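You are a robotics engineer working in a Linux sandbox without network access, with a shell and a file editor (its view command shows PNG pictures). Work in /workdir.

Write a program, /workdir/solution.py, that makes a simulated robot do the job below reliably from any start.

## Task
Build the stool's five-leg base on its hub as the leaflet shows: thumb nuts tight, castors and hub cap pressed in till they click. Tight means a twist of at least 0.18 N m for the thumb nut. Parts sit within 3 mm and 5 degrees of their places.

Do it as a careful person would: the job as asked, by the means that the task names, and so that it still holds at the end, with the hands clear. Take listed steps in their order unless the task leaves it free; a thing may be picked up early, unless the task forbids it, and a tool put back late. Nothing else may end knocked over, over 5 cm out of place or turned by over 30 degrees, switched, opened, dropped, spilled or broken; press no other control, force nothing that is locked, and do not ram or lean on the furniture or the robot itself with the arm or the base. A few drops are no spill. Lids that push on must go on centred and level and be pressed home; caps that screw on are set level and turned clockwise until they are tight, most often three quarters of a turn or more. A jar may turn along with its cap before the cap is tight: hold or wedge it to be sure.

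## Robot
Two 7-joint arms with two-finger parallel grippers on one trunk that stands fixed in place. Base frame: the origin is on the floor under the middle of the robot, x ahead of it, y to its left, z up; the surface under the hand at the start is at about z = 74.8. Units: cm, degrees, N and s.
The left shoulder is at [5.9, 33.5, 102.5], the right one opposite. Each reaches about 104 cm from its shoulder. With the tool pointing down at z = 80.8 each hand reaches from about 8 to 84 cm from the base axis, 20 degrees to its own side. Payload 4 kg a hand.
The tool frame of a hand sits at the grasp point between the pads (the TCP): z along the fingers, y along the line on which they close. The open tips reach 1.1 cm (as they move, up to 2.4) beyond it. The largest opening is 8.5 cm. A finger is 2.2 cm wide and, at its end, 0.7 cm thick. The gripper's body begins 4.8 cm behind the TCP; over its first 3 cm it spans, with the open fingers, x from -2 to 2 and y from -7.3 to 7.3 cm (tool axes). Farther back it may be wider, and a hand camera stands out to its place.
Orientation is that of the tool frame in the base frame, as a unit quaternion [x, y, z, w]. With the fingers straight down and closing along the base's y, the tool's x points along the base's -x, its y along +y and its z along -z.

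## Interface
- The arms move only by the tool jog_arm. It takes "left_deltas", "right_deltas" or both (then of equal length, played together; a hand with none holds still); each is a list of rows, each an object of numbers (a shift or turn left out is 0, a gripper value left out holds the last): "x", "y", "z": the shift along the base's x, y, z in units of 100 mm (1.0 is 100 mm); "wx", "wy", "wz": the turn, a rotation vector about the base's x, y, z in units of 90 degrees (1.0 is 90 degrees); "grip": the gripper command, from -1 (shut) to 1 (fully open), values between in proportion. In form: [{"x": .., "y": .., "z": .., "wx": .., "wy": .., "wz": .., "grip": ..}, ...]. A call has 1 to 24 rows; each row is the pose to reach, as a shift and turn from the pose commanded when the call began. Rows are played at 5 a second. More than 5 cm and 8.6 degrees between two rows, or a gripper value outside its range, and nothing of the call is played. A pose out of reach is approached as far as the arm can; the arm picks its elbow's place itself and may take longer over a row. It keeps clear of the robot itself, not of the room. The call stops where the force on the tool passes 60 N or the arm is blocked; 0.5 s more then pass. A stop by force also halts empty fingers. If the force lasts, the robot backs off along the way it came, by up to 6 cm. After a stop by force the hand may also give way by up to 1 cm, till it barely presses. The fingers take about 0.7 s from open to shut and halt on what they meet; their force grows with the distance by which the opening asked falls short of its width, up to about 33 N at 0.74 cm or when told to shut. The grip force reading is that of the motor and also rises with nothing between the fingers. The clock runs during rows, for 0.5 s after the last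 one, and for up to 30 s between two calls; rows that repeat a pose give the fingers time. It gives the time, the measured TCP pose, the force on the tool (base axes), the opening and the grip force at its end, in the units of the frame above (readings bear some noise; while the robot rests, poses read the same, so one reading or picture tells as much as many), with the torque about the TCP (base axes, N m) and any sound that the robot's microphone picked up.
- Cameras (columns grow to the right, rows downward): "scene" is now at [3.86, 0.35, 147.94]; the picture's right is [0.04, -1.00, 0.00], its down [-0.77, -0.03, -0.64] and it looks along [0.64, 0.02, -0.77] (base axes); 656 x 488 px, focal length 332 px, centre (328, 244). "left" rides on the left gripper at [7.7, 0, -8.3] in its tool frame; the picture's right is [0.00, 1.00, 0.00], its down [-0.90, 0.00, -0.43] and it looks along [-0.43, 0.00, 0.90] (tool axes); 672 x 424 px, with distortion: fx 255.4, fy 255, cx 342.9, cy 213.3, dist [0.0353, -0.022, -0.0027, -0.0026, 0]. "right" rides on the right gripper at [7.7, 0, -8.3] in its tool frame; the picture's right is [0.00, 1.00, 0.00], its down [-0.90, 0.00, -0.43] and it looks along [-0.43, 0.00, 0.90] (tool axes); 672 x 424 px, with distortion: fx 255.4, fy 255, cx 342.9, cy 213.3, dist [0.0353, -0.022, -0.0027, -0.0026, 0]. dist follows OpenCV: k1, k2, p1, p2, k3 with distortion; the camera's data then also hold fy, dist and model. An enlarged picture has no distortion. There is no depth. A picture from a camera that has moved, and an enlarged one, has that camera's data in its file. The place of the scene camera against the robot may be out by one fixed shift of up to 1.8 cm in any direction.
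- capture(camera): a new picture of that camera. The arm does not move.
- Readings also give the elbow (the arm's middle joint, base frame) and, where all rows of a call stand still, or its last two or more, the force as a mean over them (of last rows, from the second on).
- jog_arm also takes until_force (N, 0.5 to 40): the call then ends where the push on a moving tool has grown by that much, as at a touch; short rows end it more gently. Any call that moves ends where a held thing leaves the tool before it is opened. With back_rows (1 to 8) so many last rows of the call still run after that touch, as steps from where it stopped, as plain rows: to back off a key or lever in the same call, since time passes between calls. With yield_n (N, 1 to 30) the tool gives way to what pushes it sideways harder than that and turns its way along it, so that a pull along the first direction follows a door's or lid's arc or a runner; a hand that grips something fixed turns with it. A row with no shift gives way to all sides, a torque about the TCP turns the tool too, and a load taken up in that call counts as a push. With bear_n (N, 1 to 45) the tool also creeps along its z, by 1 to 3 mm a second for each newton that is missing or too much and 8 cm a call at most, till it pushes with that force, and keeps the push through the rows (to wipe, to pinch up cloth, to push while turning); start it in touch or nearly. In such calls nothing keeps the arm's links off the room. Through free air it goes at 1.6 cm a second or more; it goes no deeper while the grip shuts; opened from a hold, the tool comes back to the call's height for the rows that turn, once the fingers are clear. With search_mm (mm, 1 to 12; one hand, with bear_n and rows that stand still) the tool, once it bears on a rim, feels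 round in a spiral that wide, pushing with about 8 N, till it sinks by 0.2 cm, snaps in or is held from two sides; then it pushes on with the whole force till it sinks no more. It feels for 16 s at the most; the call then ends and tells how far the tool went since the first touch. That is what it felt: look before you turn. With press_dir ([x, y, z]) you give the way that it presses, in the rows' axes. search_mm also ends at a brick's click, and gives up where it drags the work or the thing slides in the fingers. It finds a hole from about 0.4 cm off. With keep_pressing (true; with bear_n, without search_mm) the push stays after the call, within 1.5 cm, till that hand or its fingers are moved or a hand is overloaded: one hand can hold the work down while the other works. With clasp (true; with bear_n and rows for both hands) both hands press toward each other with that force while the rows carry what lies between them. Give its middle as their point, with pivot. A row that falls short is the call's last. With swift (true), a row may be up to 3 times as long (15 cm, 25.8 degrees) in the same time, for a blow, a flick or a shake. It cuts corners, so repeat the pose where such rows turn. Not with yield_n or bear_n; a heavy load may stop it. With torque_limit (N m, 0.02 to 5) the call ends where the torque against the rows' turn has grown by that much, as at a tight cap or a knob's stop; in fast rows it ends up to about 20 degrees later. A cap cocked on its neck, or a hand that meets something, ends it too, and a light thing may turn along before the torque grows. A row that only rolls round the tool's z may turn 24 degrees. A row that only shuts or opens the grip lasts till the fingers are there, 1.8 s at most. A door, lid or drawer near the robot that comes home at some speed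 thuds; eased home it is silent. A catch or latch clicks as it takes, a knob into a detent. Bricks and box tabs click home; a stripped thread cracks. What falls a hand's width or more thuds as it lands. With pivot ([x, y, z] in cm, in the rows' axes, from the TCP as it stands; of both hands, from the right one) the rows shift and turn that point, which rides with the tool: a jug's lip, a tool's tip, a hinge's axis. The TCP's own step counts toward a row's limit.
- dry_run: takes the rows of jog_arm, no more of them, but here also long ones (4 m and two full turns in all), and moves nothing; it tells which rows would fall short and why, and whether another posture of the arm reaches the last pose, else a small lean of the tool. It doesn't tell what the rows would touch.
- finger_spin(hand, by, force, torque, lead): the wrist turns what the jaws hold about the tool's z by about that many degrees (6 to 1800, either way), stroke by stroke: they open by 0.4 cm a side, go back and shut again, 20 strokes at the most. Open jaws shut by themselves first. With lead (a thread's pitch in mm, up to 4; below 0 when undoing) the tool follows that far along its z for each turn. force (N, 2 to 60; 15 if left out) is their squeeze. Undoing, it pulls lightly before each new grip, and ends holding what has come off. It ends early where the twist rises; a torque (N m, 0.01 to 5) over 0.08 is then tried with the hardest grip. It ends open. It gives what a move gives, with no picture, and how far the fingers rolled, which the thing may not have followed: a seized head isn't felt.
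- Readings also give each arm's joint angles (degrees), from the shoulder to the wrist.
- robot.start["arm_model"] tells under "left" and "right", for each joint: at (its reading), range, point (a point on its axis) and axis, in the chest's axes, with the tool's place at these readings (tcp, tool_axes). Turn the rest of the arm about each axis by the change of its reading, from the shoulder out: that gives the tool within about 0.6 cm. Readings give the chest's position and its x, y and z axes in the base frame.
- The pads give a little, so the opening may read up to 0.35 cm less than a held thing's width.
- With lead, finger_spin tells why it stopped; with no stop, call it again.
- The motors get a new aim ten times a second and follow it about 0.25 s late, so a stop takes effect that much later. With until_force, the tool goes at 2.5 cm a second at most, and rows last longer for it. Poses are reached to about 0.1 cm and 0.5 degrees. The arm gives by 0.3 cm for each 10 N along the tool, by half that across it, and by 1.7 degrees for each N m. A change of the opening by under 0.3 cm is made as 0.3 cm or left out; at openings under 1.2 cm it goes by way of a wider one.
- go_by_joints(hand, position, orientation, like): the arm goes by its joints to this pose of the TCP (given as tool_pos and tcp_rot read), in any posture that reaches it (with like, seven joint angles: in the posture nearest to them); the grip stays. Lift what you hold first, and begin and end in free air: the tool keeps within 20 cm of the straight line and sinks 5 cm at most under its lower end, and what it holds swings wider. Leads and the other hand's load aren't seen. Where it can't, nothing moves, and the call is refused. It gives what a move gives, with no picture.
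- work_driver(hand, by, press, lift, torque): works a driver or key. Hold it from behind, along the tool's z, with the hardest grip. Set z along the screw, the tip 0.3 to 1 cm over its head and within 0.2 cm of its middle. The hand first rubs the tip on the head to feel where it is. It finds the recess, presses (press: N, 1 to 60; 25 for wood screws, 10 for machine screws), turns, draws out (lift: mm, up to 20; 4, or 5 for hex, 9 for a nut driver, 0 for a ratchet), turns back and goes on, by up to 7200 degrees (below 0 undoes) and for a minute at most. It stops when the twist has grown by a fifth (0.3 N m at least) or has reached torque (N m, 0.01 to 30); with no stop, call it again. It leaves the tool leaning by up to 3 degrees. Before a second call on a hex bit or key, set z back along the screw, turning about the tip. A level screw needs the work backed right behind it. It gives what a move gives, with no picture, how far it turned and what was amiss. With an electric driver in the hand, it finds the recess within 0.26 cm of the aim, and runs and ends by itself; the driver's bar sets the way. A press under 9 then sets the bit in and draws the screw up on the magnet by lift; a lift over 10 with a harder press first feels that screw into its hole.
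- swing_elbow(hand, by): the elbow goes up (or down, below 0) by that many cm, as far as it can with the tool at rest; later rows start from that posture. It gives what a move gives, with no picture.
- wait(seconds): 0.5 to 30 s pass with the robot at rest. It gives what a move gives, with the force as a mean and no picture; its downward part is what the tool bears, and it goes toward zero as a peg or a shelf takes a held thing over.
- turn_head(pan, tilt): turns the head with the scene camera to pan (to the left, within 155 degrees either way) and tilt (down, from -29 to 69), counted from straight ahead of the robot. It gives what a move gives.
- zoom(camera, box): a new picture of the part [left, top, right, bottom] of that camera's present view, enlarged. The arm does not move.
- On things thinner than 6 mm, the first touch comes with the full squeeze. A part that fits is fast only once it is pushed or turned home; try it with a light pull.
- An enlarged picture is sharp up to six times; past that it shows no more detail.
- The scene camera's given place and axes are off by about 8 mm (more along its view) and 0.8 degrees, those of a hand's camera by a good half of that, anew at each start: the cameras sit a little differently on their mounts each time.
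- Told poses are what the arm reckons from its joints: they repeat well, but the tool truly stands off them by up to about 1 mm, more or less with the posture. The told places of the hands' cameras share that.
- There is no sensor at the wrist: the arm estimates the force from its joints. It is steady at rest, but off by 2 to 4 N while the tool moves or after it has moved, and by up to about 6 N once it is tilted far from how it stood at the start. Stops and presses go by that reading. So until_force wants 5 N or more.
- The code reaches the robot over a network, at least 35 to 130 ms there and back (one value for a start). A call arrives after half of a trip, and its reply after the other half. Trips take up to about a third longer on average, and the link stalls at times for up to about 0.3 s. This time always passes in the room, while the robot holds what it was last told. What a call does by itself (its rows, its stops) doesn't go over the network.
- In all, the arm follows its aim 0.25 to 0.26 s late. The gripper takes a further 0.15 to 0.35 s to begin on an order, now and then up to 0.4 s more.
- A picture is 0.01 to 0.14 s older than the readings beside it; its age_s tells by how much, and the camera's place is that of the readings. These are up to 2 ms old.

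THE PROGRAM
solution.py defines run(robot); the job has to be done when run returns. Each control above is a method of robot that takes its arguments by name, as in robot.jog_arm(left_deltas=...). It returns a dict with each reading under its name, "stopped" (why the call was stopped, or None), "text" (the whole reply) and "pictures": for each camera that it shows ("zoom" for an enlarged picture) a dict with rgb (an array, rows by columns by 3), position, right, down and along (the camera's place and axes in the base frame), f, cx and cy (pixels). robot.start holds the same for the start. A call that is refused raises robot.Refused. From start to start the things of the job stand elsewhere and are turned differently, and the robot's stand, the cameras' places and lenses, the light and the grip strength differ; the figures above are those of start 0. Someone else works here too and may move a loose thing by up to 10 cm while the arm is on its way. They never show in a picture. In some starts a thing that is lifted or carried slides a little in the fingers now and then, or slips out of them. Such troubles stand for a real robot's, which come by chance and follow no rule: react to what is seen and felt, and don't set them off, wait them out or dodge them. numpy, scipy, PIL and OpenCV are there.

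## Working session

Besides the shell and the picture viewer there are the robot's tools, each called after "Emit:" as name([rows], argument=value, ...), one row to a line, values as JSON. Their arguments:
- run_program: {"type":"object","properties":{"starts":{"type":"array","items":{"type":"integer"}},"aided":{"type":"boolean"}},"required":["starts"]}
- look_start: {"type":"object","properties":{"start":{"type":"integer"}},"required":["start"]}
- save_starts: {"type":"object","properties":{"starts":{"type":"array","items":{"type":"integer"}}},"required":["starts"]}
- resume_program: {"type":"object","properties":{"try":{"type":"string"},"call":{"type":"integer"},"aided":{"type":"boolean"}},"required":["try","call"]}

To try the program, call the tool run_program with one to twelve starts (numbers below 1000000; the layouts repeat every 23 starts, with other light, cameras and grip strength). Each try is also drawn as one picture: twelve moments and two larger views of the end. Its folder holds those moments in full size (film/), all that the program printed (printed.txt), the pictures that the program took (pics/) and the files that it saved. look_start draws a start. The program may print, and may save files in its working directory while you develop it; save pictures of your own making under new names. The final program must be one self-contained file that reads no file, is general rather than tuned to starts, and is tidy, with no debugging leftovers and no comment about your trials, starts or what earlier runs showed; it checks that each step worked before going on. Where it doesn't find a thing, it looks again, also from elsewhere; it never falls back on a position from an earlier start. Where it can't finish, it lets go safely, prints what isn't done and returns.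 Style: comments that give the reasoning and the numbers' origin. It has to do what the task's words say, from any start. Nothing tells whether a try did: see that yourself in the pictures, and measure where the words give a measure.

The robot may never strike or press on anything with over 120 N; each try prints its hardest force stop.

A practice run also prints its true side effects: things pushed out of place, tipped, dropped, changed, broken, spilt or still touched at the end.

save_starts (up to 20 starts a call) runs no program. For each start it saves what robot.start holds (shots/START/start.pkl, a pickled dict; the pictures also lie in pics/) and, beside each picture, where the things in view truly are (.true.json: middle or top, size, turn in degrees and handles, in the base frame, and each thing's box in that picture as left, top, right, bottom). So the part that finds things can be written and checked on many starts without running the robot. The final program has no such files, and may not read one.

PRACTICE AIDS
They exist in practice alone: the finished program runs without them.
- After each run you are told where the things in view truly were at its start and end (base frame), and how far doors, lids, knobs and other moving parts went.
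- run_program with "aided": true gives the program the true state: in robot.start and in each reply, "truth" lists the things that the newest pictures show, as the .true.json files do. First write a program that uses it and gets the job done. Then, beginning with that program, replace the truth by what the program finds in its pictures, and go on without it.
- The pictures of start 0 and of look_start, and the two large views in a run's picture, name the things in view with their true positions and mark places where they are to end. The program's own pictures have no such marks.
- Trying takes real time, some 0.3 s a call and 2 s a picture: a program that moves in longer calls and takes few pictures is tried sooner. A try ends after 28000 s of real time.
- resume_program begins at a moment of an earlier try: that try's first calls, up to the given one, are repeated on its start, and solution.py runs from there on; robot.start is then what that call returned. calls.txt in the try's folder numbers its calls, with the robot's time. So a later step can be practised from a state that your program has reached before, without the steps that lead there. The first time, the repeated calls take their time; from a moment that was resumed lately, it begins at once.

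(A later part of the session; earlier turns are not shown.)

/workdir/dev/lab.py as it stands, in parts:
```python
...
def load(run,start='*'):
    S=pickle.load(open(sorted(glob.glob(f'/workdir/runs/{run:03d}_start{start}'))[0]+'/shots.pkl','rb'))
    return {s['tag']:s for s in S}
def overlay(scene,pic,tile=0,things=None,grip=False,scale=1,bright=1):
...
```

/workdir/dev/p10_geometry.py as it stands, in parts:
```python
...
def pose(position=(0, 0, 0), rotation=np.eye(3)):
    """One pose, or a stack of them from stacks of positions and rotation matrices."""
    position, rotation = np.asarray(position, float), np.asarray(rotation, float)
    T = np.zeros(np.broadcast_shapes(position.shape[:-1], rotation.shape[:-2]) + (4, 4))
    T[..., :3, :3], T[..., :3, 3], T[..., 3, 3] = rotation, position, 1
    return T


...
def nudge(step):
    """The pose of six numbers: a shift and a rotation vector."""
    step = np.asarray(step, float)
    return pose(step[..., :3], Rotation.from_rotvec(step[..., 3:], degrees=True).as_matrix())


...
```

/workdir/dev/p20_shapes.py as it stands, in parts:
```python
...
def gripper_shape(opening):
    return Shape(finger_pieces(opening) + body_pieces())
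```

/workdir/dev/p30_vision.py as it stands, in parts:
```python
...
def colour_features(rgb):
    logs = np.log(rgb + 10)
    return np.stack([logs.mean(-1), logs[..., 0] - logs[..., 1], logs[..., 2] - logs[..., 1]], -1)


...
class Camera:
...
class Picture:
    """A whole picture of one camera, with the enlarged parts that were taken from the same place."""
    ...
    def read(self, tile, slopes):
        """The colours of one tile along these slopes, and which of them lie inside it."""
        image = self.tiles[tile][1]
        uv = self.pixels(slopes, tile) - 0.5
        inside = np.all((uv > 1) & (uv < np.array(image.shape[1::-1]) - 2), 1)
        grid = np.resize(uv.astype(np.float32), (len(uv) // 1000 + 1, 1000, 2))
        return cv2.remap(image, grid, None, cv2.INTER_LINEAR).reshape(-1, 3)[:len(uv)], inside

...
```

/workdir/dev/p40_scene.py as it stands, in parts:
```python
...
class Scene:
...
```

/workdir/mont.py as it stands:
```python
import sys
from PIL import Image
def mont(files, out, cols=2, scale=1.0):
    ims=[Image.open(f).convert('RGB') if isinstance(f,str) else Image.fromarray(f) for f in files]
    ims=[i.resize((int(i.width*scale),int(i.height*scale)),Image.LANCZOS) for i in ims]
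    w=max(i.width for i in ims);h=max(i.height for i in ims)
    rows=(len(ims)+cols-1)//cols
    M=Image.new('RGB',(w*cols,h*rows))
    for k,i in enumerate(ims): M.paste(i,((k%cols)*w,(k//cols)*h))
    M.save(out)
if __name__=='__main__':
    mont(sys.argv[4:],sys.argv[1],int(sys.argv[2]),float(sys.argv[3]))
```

View /workdir/tmp/a.png

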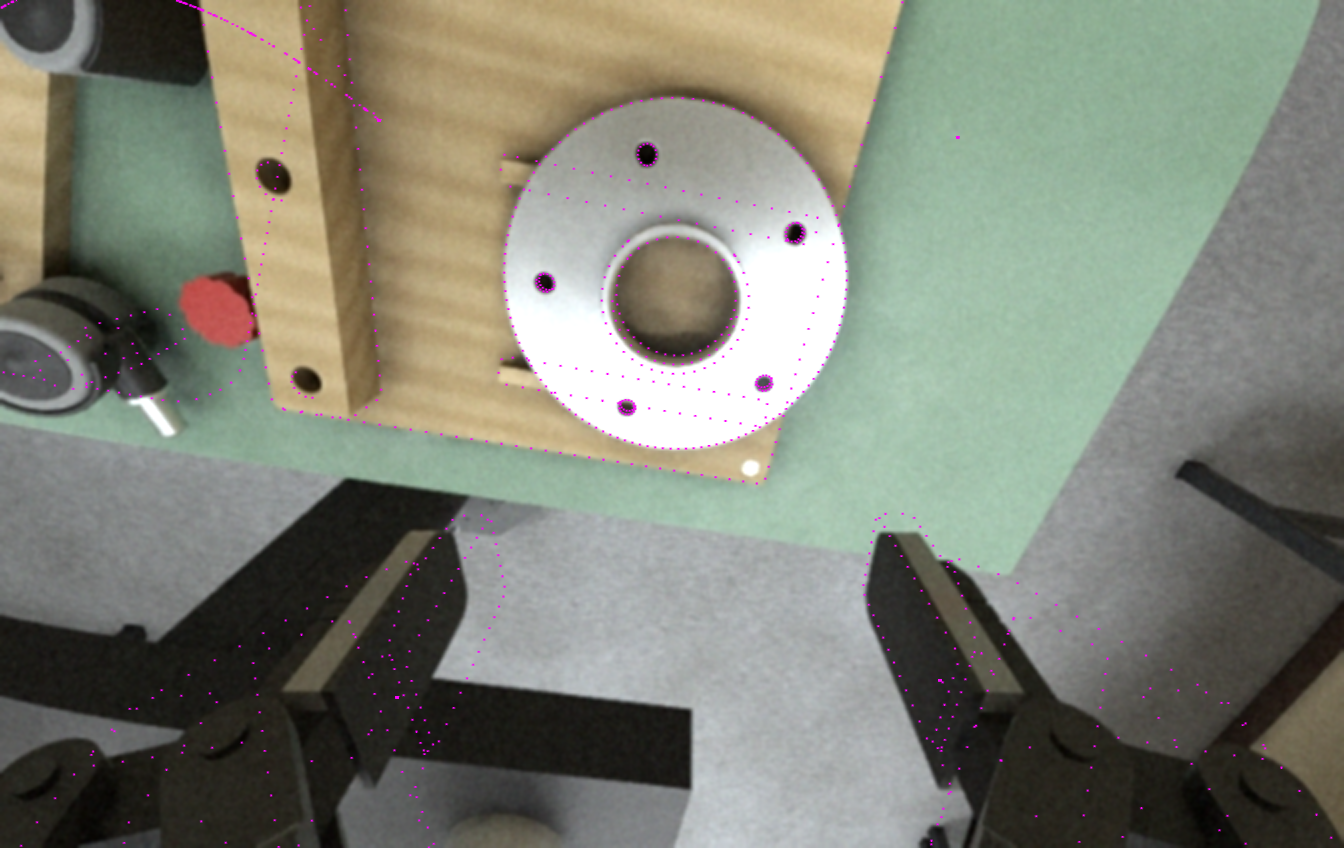

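```bash
cd /workdir; cat > tmp/t8.py <<'EOF'
exec(open('/workdir/dev/lab.py').read())
data=pickle.load(open('tmp/cols.pkl','rb')); PN='BLACK DARK GREY STEEL RED BRASS BLUE WOOD TABLE PAPER'.split()
for p in data:
    for src in('head','hand'):
        for n in sorted({d[1] for d in data[p]}) if p in(BLACK,DARK,STEEL) else [None]:
            L=[d[2] for d in data[p] if d[0]==src and n in(None,d[1])]
            if not L: continue
            f=colour_features(np.concatenate(L)); q=np.percentile(f,[5,50,95],axis=0)
            print(PN[p],src,n or '',' '.join('[%.2f %.2f %.2f]'%tuple(q[:,i]) for i in range(3)))
S=load(5); cal=pickle.load(open('tmp/cal4.pkl','rb')); ims=[]
for tag,w in(('fing8.5',8.5),('fing2.5',2.5)):
    c=Camera('right'); c.mount=nudge(cal[S[tag]['cam']][4:]); p=Picture(c,S[tag],gripper=(gripper_shape(w),pose(*S[tag]['tool'])))
    ims.append(overlay(Scene(),p,0,grip=True,scale=1.2,bright=2))
S9=load(9); g=S9['g1']; print(S['side-90_8.5'].keys())
p=Picture(Camera('scene'),g,gripper=(gripper_shape(6.0),g['other'])); ims.append(overlay(Scene(),p,0,grip=True,scale=1.1,bright=1.5))
g=S['side-180_8.5']; ims.append(g['rgb'])
mont(ims,'tmp/a.png',2,1)
EOF
python tmp/t8.py
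```

```text
BLACK head kit [3.84 3.89 3.94] [0.12 0.13 0.15] [-0.29 -0.27 -0.26]
BLACK head leg [2.70 2.94 3.25] [-0.05 -0.00 0.07] [-0.06 0.01 0.07]
BLACK hand leg [2.51 3.19 3.79] [-0.09 -0.00 0.06] [-0.13 -0.02 0.04]
DARK head castor [3.49 3.89 4.05] [-0.07 0.01 0.08] [-0.14 -0.04 0.01]
DARK head leg [3.42 3.71 3.97] [-0.14 -0.08 0.02] [-0.09 -0.05 -0.01]
DARK hand castor [3.48 4.04 4.41] [-0.03 -0.00 0.09] [-0.19 -0.01 0.02]
DARK hand leg [2.74 3.89 4.30] [-0.11 -0.01 0.03] [-0.12 -0.01 0.03]
GREY head  [4.21 4.75 4.87] [-0.03 -0.02 0.00] [-0.02 0.01 0.03]
GREY hand  [4.10 4.77 4.91] [-0.03 -0.02 0.04] [-0.14 -0.01 0.01]
STEEL head castor [4.36 4.72 5.27] [-0.05 0.01 0.06] [-0.15 -0.06 0.02]
STEEL head clamp ring [4.59 4.81 4.90] [0.01 0.03 0.06] [-0.12 -0.09 -0.04]
STEEL head hub [4.39 4.68 4.96] [-0.03 0.00 0.02] [-0.08 -0.03 0.05]
STEEL hand castor [4.47 4.88 5.49] [-0.04 -0.01 0.06] [-0.17 -0.03 0.02]
STEEL hand clamp ring [4.64 5.16 5.51] [-0.04 -0.02 0.01] [-0.07 0.00 0.03]
STEEL hand hub [4.28 4.87 5.35] [-0.04 -0.02 0.01] [-0.08 0.00 0.04]
RED head  [3.91 4.29 4.37] [0.67 0.92 0.99] [-0.22 -0.13 -0.09]
RED hand  [3.90 4.37 4.62] [0.49 0.77 0.94] [-0.19 -0.06 -0.02]
BRASS head  [3.55 3.78 4.14] [-0.03 0.29 0.58] [-1.01 -0.59 -0.30]
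BRASS hand  [3.39 4.15 4.93] [0.15 0.23 0.68] [-1.20 -0.90 -0.28]
BLUE head  [4.07 4.45 4.52] [-0.46 -0.40 -0.31] [0.35 0.44 0.46]
BLUE hand  [4.37 4.45 4.63] [-0.42 -0.37 -0.28] [0.36 0.40 0.45]
WOOD head  [4.46 4.82 4.95] [0.10 0.12 0.14] [-0.29 -0.25 -0.22]
WOOD hand  [4.10 4.82 5.00] [0.03 0.11 0.14] [-0.32 -0.25 -0.10]
TABLE head  [4.28 4.63 4.78] [-0.19 -0.17 -0.04] [-0.15 -0.12 -0.09]
TABLE hand  [3.97 4.66 4.88] [-0.19 -0.16 -0.06] [-0.16 -0.11 -0.08]
PAPER head  [4.37 5.14 5.28] [-0.01 0.01 0.13] [-0.23 -0.03 -0.01]
dict_keys(['position', 'right', 'down', 'along', 'f', 'cx', 'cy', 'fy', 'dist', 'model', 'age_s', 'rgb', 'tag', 'cam', 'tool', 'other'])
```

View /workdir/tmp/a.png

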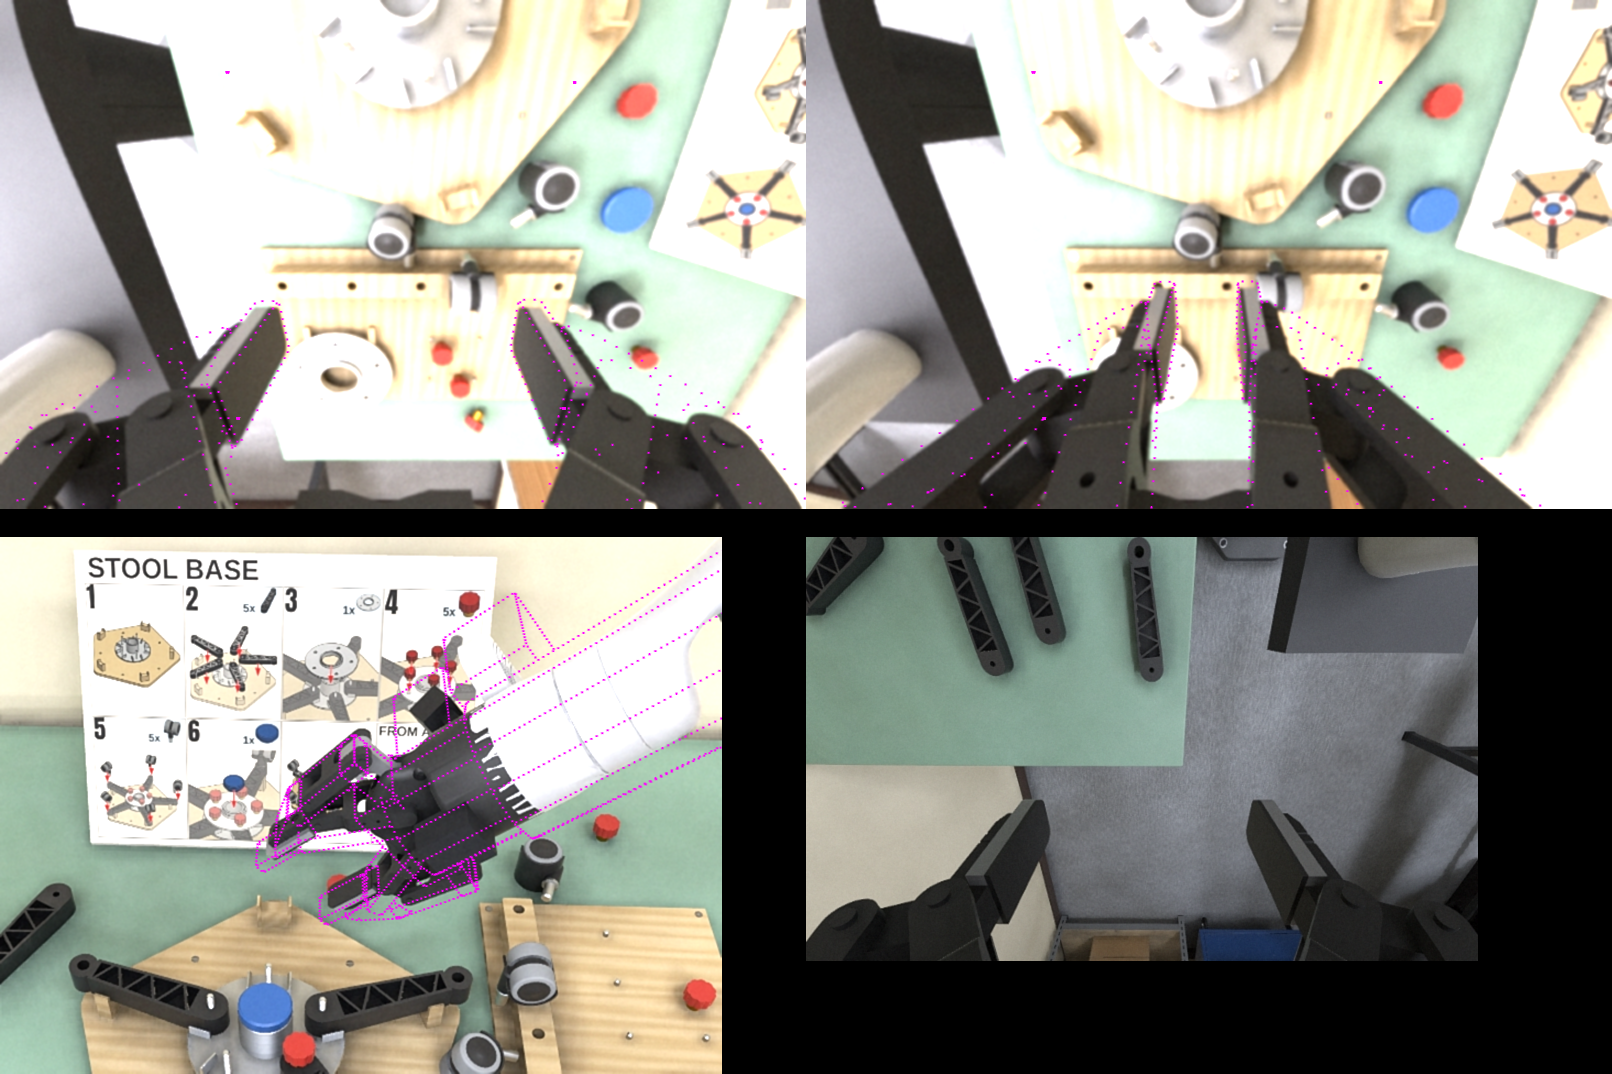

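```bash
cd /workdir; ls; ls dev; wc -l dev/p*.py; cat dev/p00_head.py dev/p10_geometry.py
```

```text
__pycache__
dev
mont.py
pics
runs
sh.py
shots
solution.py
start0
tmp
fit0.py
k0.py
lab.py
models0.py
p00_head.py
p10_geometry.py
p20_shapes.py
p30_vision.py
p40_scene.py
v0.py
x0.py
x1.py
x2.py
   13 dev/p00_head.py
  176 dev/p10_geometry.py
  139 dev/p20_shapes.py
  206 dev/p30_vision.py
  300 dev/p40_scene.py
  834 total
"""Builds the five-leg base of a stool on its hub: legs, clamp ring, thumb nuts, castors, hub cap."""

import collections
import functools
import itertools

import cv2
import numpy as np
from scipy import ndimage
from scipy.linalg import block_diag
from scipy.spatial.transform import Rotation


# ----------------------------------------------------------------------------------------------
# Poses and meshes. Lengths are in cm and angles in degrees; a pose is a 4 x 4 matrix.
# ----------------------------------------------------------------------------------------------

EX, EY, EZ = np.eye(3)


def unit(v):
    return v / (np.linalg.norm(v, axis=-1, keepdims=True) + 1e-12)


def angle_between(a, b):
    return np.degrees(np.arccos(np.clip(np.sum(unit(a) * unit(b), -1), -1, 1)))


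def heading(v):
    return np.degrees(np.arctan2(v[..., 1], v[..., 0]))


def wrapped(angle, period=360):
    return (angle + period / 2) % period - period / 2


def pose(position=(0, 0, 0), rotation=np.eye(3)):
    """One pose, or a stack of them from stacks of positions and rotation matrices."""
    position, rotation = np.asarray(position, float), np.asarray(rotation, float)
    T = np.zeros(np.broadcast_shapes(position.shape[:-1], rotation.shape[:-2]) + (4, 4))
    T[..., :3, :3], T[..., :3, 3], T[..., 3, 3] = rotation, position, 1
    return T


def shift(x=0.0, y=0.0, z=0.0):
    return pose((x, y, z))


def turn(axis, degrees):
    vector = np.asarray(axis, float) * np.asarray(degrees, float)[..., None]
    return pose(rotation=Rotation.from_rotvec(vector, degrees=True).as_matrix())


def nudge(step):
    """The pose of six numbers: a shift and a rotation vector."""
    step = np.asarray(step, float)
    return pose(step[..., :3], Rotation.from_rotvec(step[..., 3:], degrees=True).as_matrix())


def step_of(T):
    """The inverse of nudge."""
    return np.concatenate([T[..., :3, 3], Rotation.from_matrix(T[..., :3, :3]).as_rotvec(degrees=True)], -1)


def swing(a, b):
    """The shortest turn that takes direction a to direction b."""
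    axis = np.cross(a, b)
    if np.linalg.norm(axis) < 1e-9:
        axis = np.cross(a, EX if abs(a[0]) < 0.9 else EY)
    return turn(unit(axis), angle_between(a, b))


def inverse(T):
    return np.linalg.inv(T)


def carried(T, points):
    """Points (n x 3) moved by a pose, or by each of a stack of poses."""
    points = np.asarray(points, float)
    if points.ndim == 1:
        return T[..., :3, :3] @ points + T[..., :3, 3]
    return points @ np.swapaxes(T[..., :3, :3], -1, -2) + T[..., None, :3, 3]


# The paints that things have. The gripper and the room around the table may have any colour.
# A piece of a mesh is a pair: flat quads (n x 4 x 3), and their paints.
BLACK, DARK, GREY, STEEL, RED, BRASS, BLUE, WOOD, TABLE, PAPER, GRIPPER, ROOM = range(12)


def lathe(profile, paint, sides=40, arc=(0, 360), at=np.eye(4)):
    """A profile of (radius, height) points, running upward on the outside, swept round z."""
    angles = np.radians(np.linspace(*arc, sides + 1))
    r, z = np.array(profile, float).T
    v = np.stack([np.outer(r, np.cos(angles)), np.outer(r, np.sin(angles)), np.outer(z, np.ones(sides + 1))], -1)
    quads = np.stack([v[:-1, :-1], v[:-1, 1:], v[1:, 1:], v[1:, :-1]], 2).reshape(-1, 4, 3)
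    paints = np.repeat(np.broadcast_to(paint, len(r) - 1), sides)
    if arc[1] - arc[0] < 360 and profile[0] == profile[-1]:
        quads, paints = np.concatenate([quads, [v[:4, 0], v[3::-1, -1]]]), np.append(paints, paints[:2])
    return carried(at, quads), paints


def rod(radius, low, high, paint, sides=20, at=np.eye(4)):
    return lathe([(0, low), (radius, low), (radius, high), (0, high)], paint, sides, at=at)


def prism(outline, low, high, paint, at=np.eye(4)):
    """An anticlockwise outline, each point of it visible from its middle, drawn out along z."""
    a = np.array(outline, float)
    b, middle = np.roll(a, -1, 0), np.broadcast_to(a.mean(0), a.shape)
    a0, b0, m0, a1, b1, m1 = (np.column_stack([p, np.full(len(a), z)]) for z in (low, high) for p in (a, b, middle))
    quads = np.concatenate([np.stack(q, 1) for q in ((a0, b0, b1, a1), (m1, m1, a1, b1), (m0, m0, b0, a0))])
    return carried(at, quads), np.full(len(quads), paint)


def block(x, y, z, paint, at=np.eye(4)):
    """A box, given by its ranges along the three axes."""
    (x0, x1), (y0, y1) = sorted(x), sorted(y)
    return prism([(x0, y0), (x1, y0), (x1, y1), (x0, y1)], *sorted(z), paint, at)


class Shape:
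    """A painted mesh, with points along those of its edges that can show in a picture."""

    def __init__(self, pieces, spacing=0.3):
        self.quads = np.concatenate([quads for quads, _ in pieces])
        self.paints = np.concatenate([paints for _, paints in pieces])
        q = self.quads
        self.normals = unit(np.cross(q[:, 2] - q[:, 0], q[:, 3] - q[:, 1]))
        corners, index = np.unique(q.reshape(-1, 3).round(4) + 0.0, axis=0, return_inverse=True)
        self.corners = corners
        self.middle = (corners.min(0) + corners.max(0)) / 2
        self.radius = np.linalg.norm(corners - self.middle, axis=1).max()
        owner = {(a, b): (face, k) for face, quad in enumerate(index.reshape(-1, 4).tolist())
                 for k, (a, b) in enumerate(zip(quad, quad[1:] + quad[:1])) if a != b}
        edges = np.array([(face, k, owner[b, a][0]) for (a, b), (face, k) in owner.items()
                          if (b, a) in owner and face < owner[b, a][0]])
        one, k, other = edges.T
        bend = angle_between(self.normals[one], self.normals[other])
        keep = (bend > 1) | (self.paints[one] != self.paints[other])
        one, k, other, bend = one[keep], k[keep], other[keep], bend[keep]
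        start, end = q[one, k], q[one, (k + 1) % 4]
        count = np.maximum(1, np.linalg.norm(end - start, axis=1) // spacing).astype(int)
        which = np.repeat(np.arange(len(one)), count)
        share = np.concatenate([(np.arange(n) + 0.5) / n for n in count])[:, None]
        self.edge_points = start[which] + share * (end - start)[which]
        self.edge_spans = ((end - start) / count[:, None])[which]
        self.edge_faces = np.column_stack([one, other])[which]
        # Inside the outline an edge shows where the paint changes, and at a sharp bend in bare metal.
        paints = self.paints[self.edge_faces]
        self.edge_shows = (paints[:, 0] != paints[:, 1]) | ((paints[:, 0] == STEEL) & (bend[which] > 60))

    def cast(self, eye, rays):
        """For rays from the eye (in the shape's frame): how many ray lengths to the first face, and that face."""
        q = self.quads - eye
        plane = np.sum(q[:, 0] * self.normals, 1)
        front = np.flatnonzero(plane < 0)
        depth, face = np.full(len(rays), np.inf), np.full(len(rays), -1)
        walls = unit(np.cross(q[front], np.roll(q[front], -1, 1))).transpose(1, 2, 0).astype(np.float32)
        ways = unit(rays).astype(np.float32)
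        inside = ways @ walls[0] <= 1e-6
        for wall in walls[1:]:
            inside &= ways @ wall <= 1e-6
        ray, hit = np.divmod(np.flatnonzero(inside), max(1, len(front)))
        hit = front[hit]
        far = plane[hit] / np.minimum(np.sum(rays[ray] * self.normals[hit], 1), -1e-9)
        order = np.argsort(-far)
        depth[ray[order]], face[ray[order]] = far[order], hit[order]
        return depth, face

    def outline(self, eye, count):
        """About so many of the edge points that the eye sees.

        Gives the points, a way outward at each, the length of edge that each stands for, and the paints
        on the inner and outer side. The outer paint is -1 where the shape ends.
        """
        sight = self.edge_points - eye
        facing = -np.einsum("nij,nj->ni", self.normals[self.edge_faces], unit(sight))
        rim = (facing[:, 0] > 0) != (facing[:, 1] > 0)
        shown = np.flatnonzero(rim | (self.edge_shows & (facing.min(1) > 0.12)))
        index = shown[np.linspace(0, len(shown) - 1, min(count, len(shown))).astype(int)]
        sight = sight[index]
        # The first face lies to the left of the edge's way, so this points away from the face that is seen.
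        near = (facing[index, 0] <= 0).astype(int)
        across = np.cross(unit(sight), self.edge_spans[index]) * (1 - 2 * near)[:, None]
        outward, length = unit(across), np.linalg.norm(across, axis=1) * len(shown) / len(index)
        depth, face = self.cast(eye, sight + 0.03 * outward)
        seen = depth > 1 - 0.15 / np.linalg.norm(sight, axis=1)
        inner, outer = self.paints[self.edge_faces[index, near]], np.where(face < 0, -1, self.paints[face])
        return self.edge_points[index][seen], outward[seen], length[seen], inner[seen], outer[seen]
```

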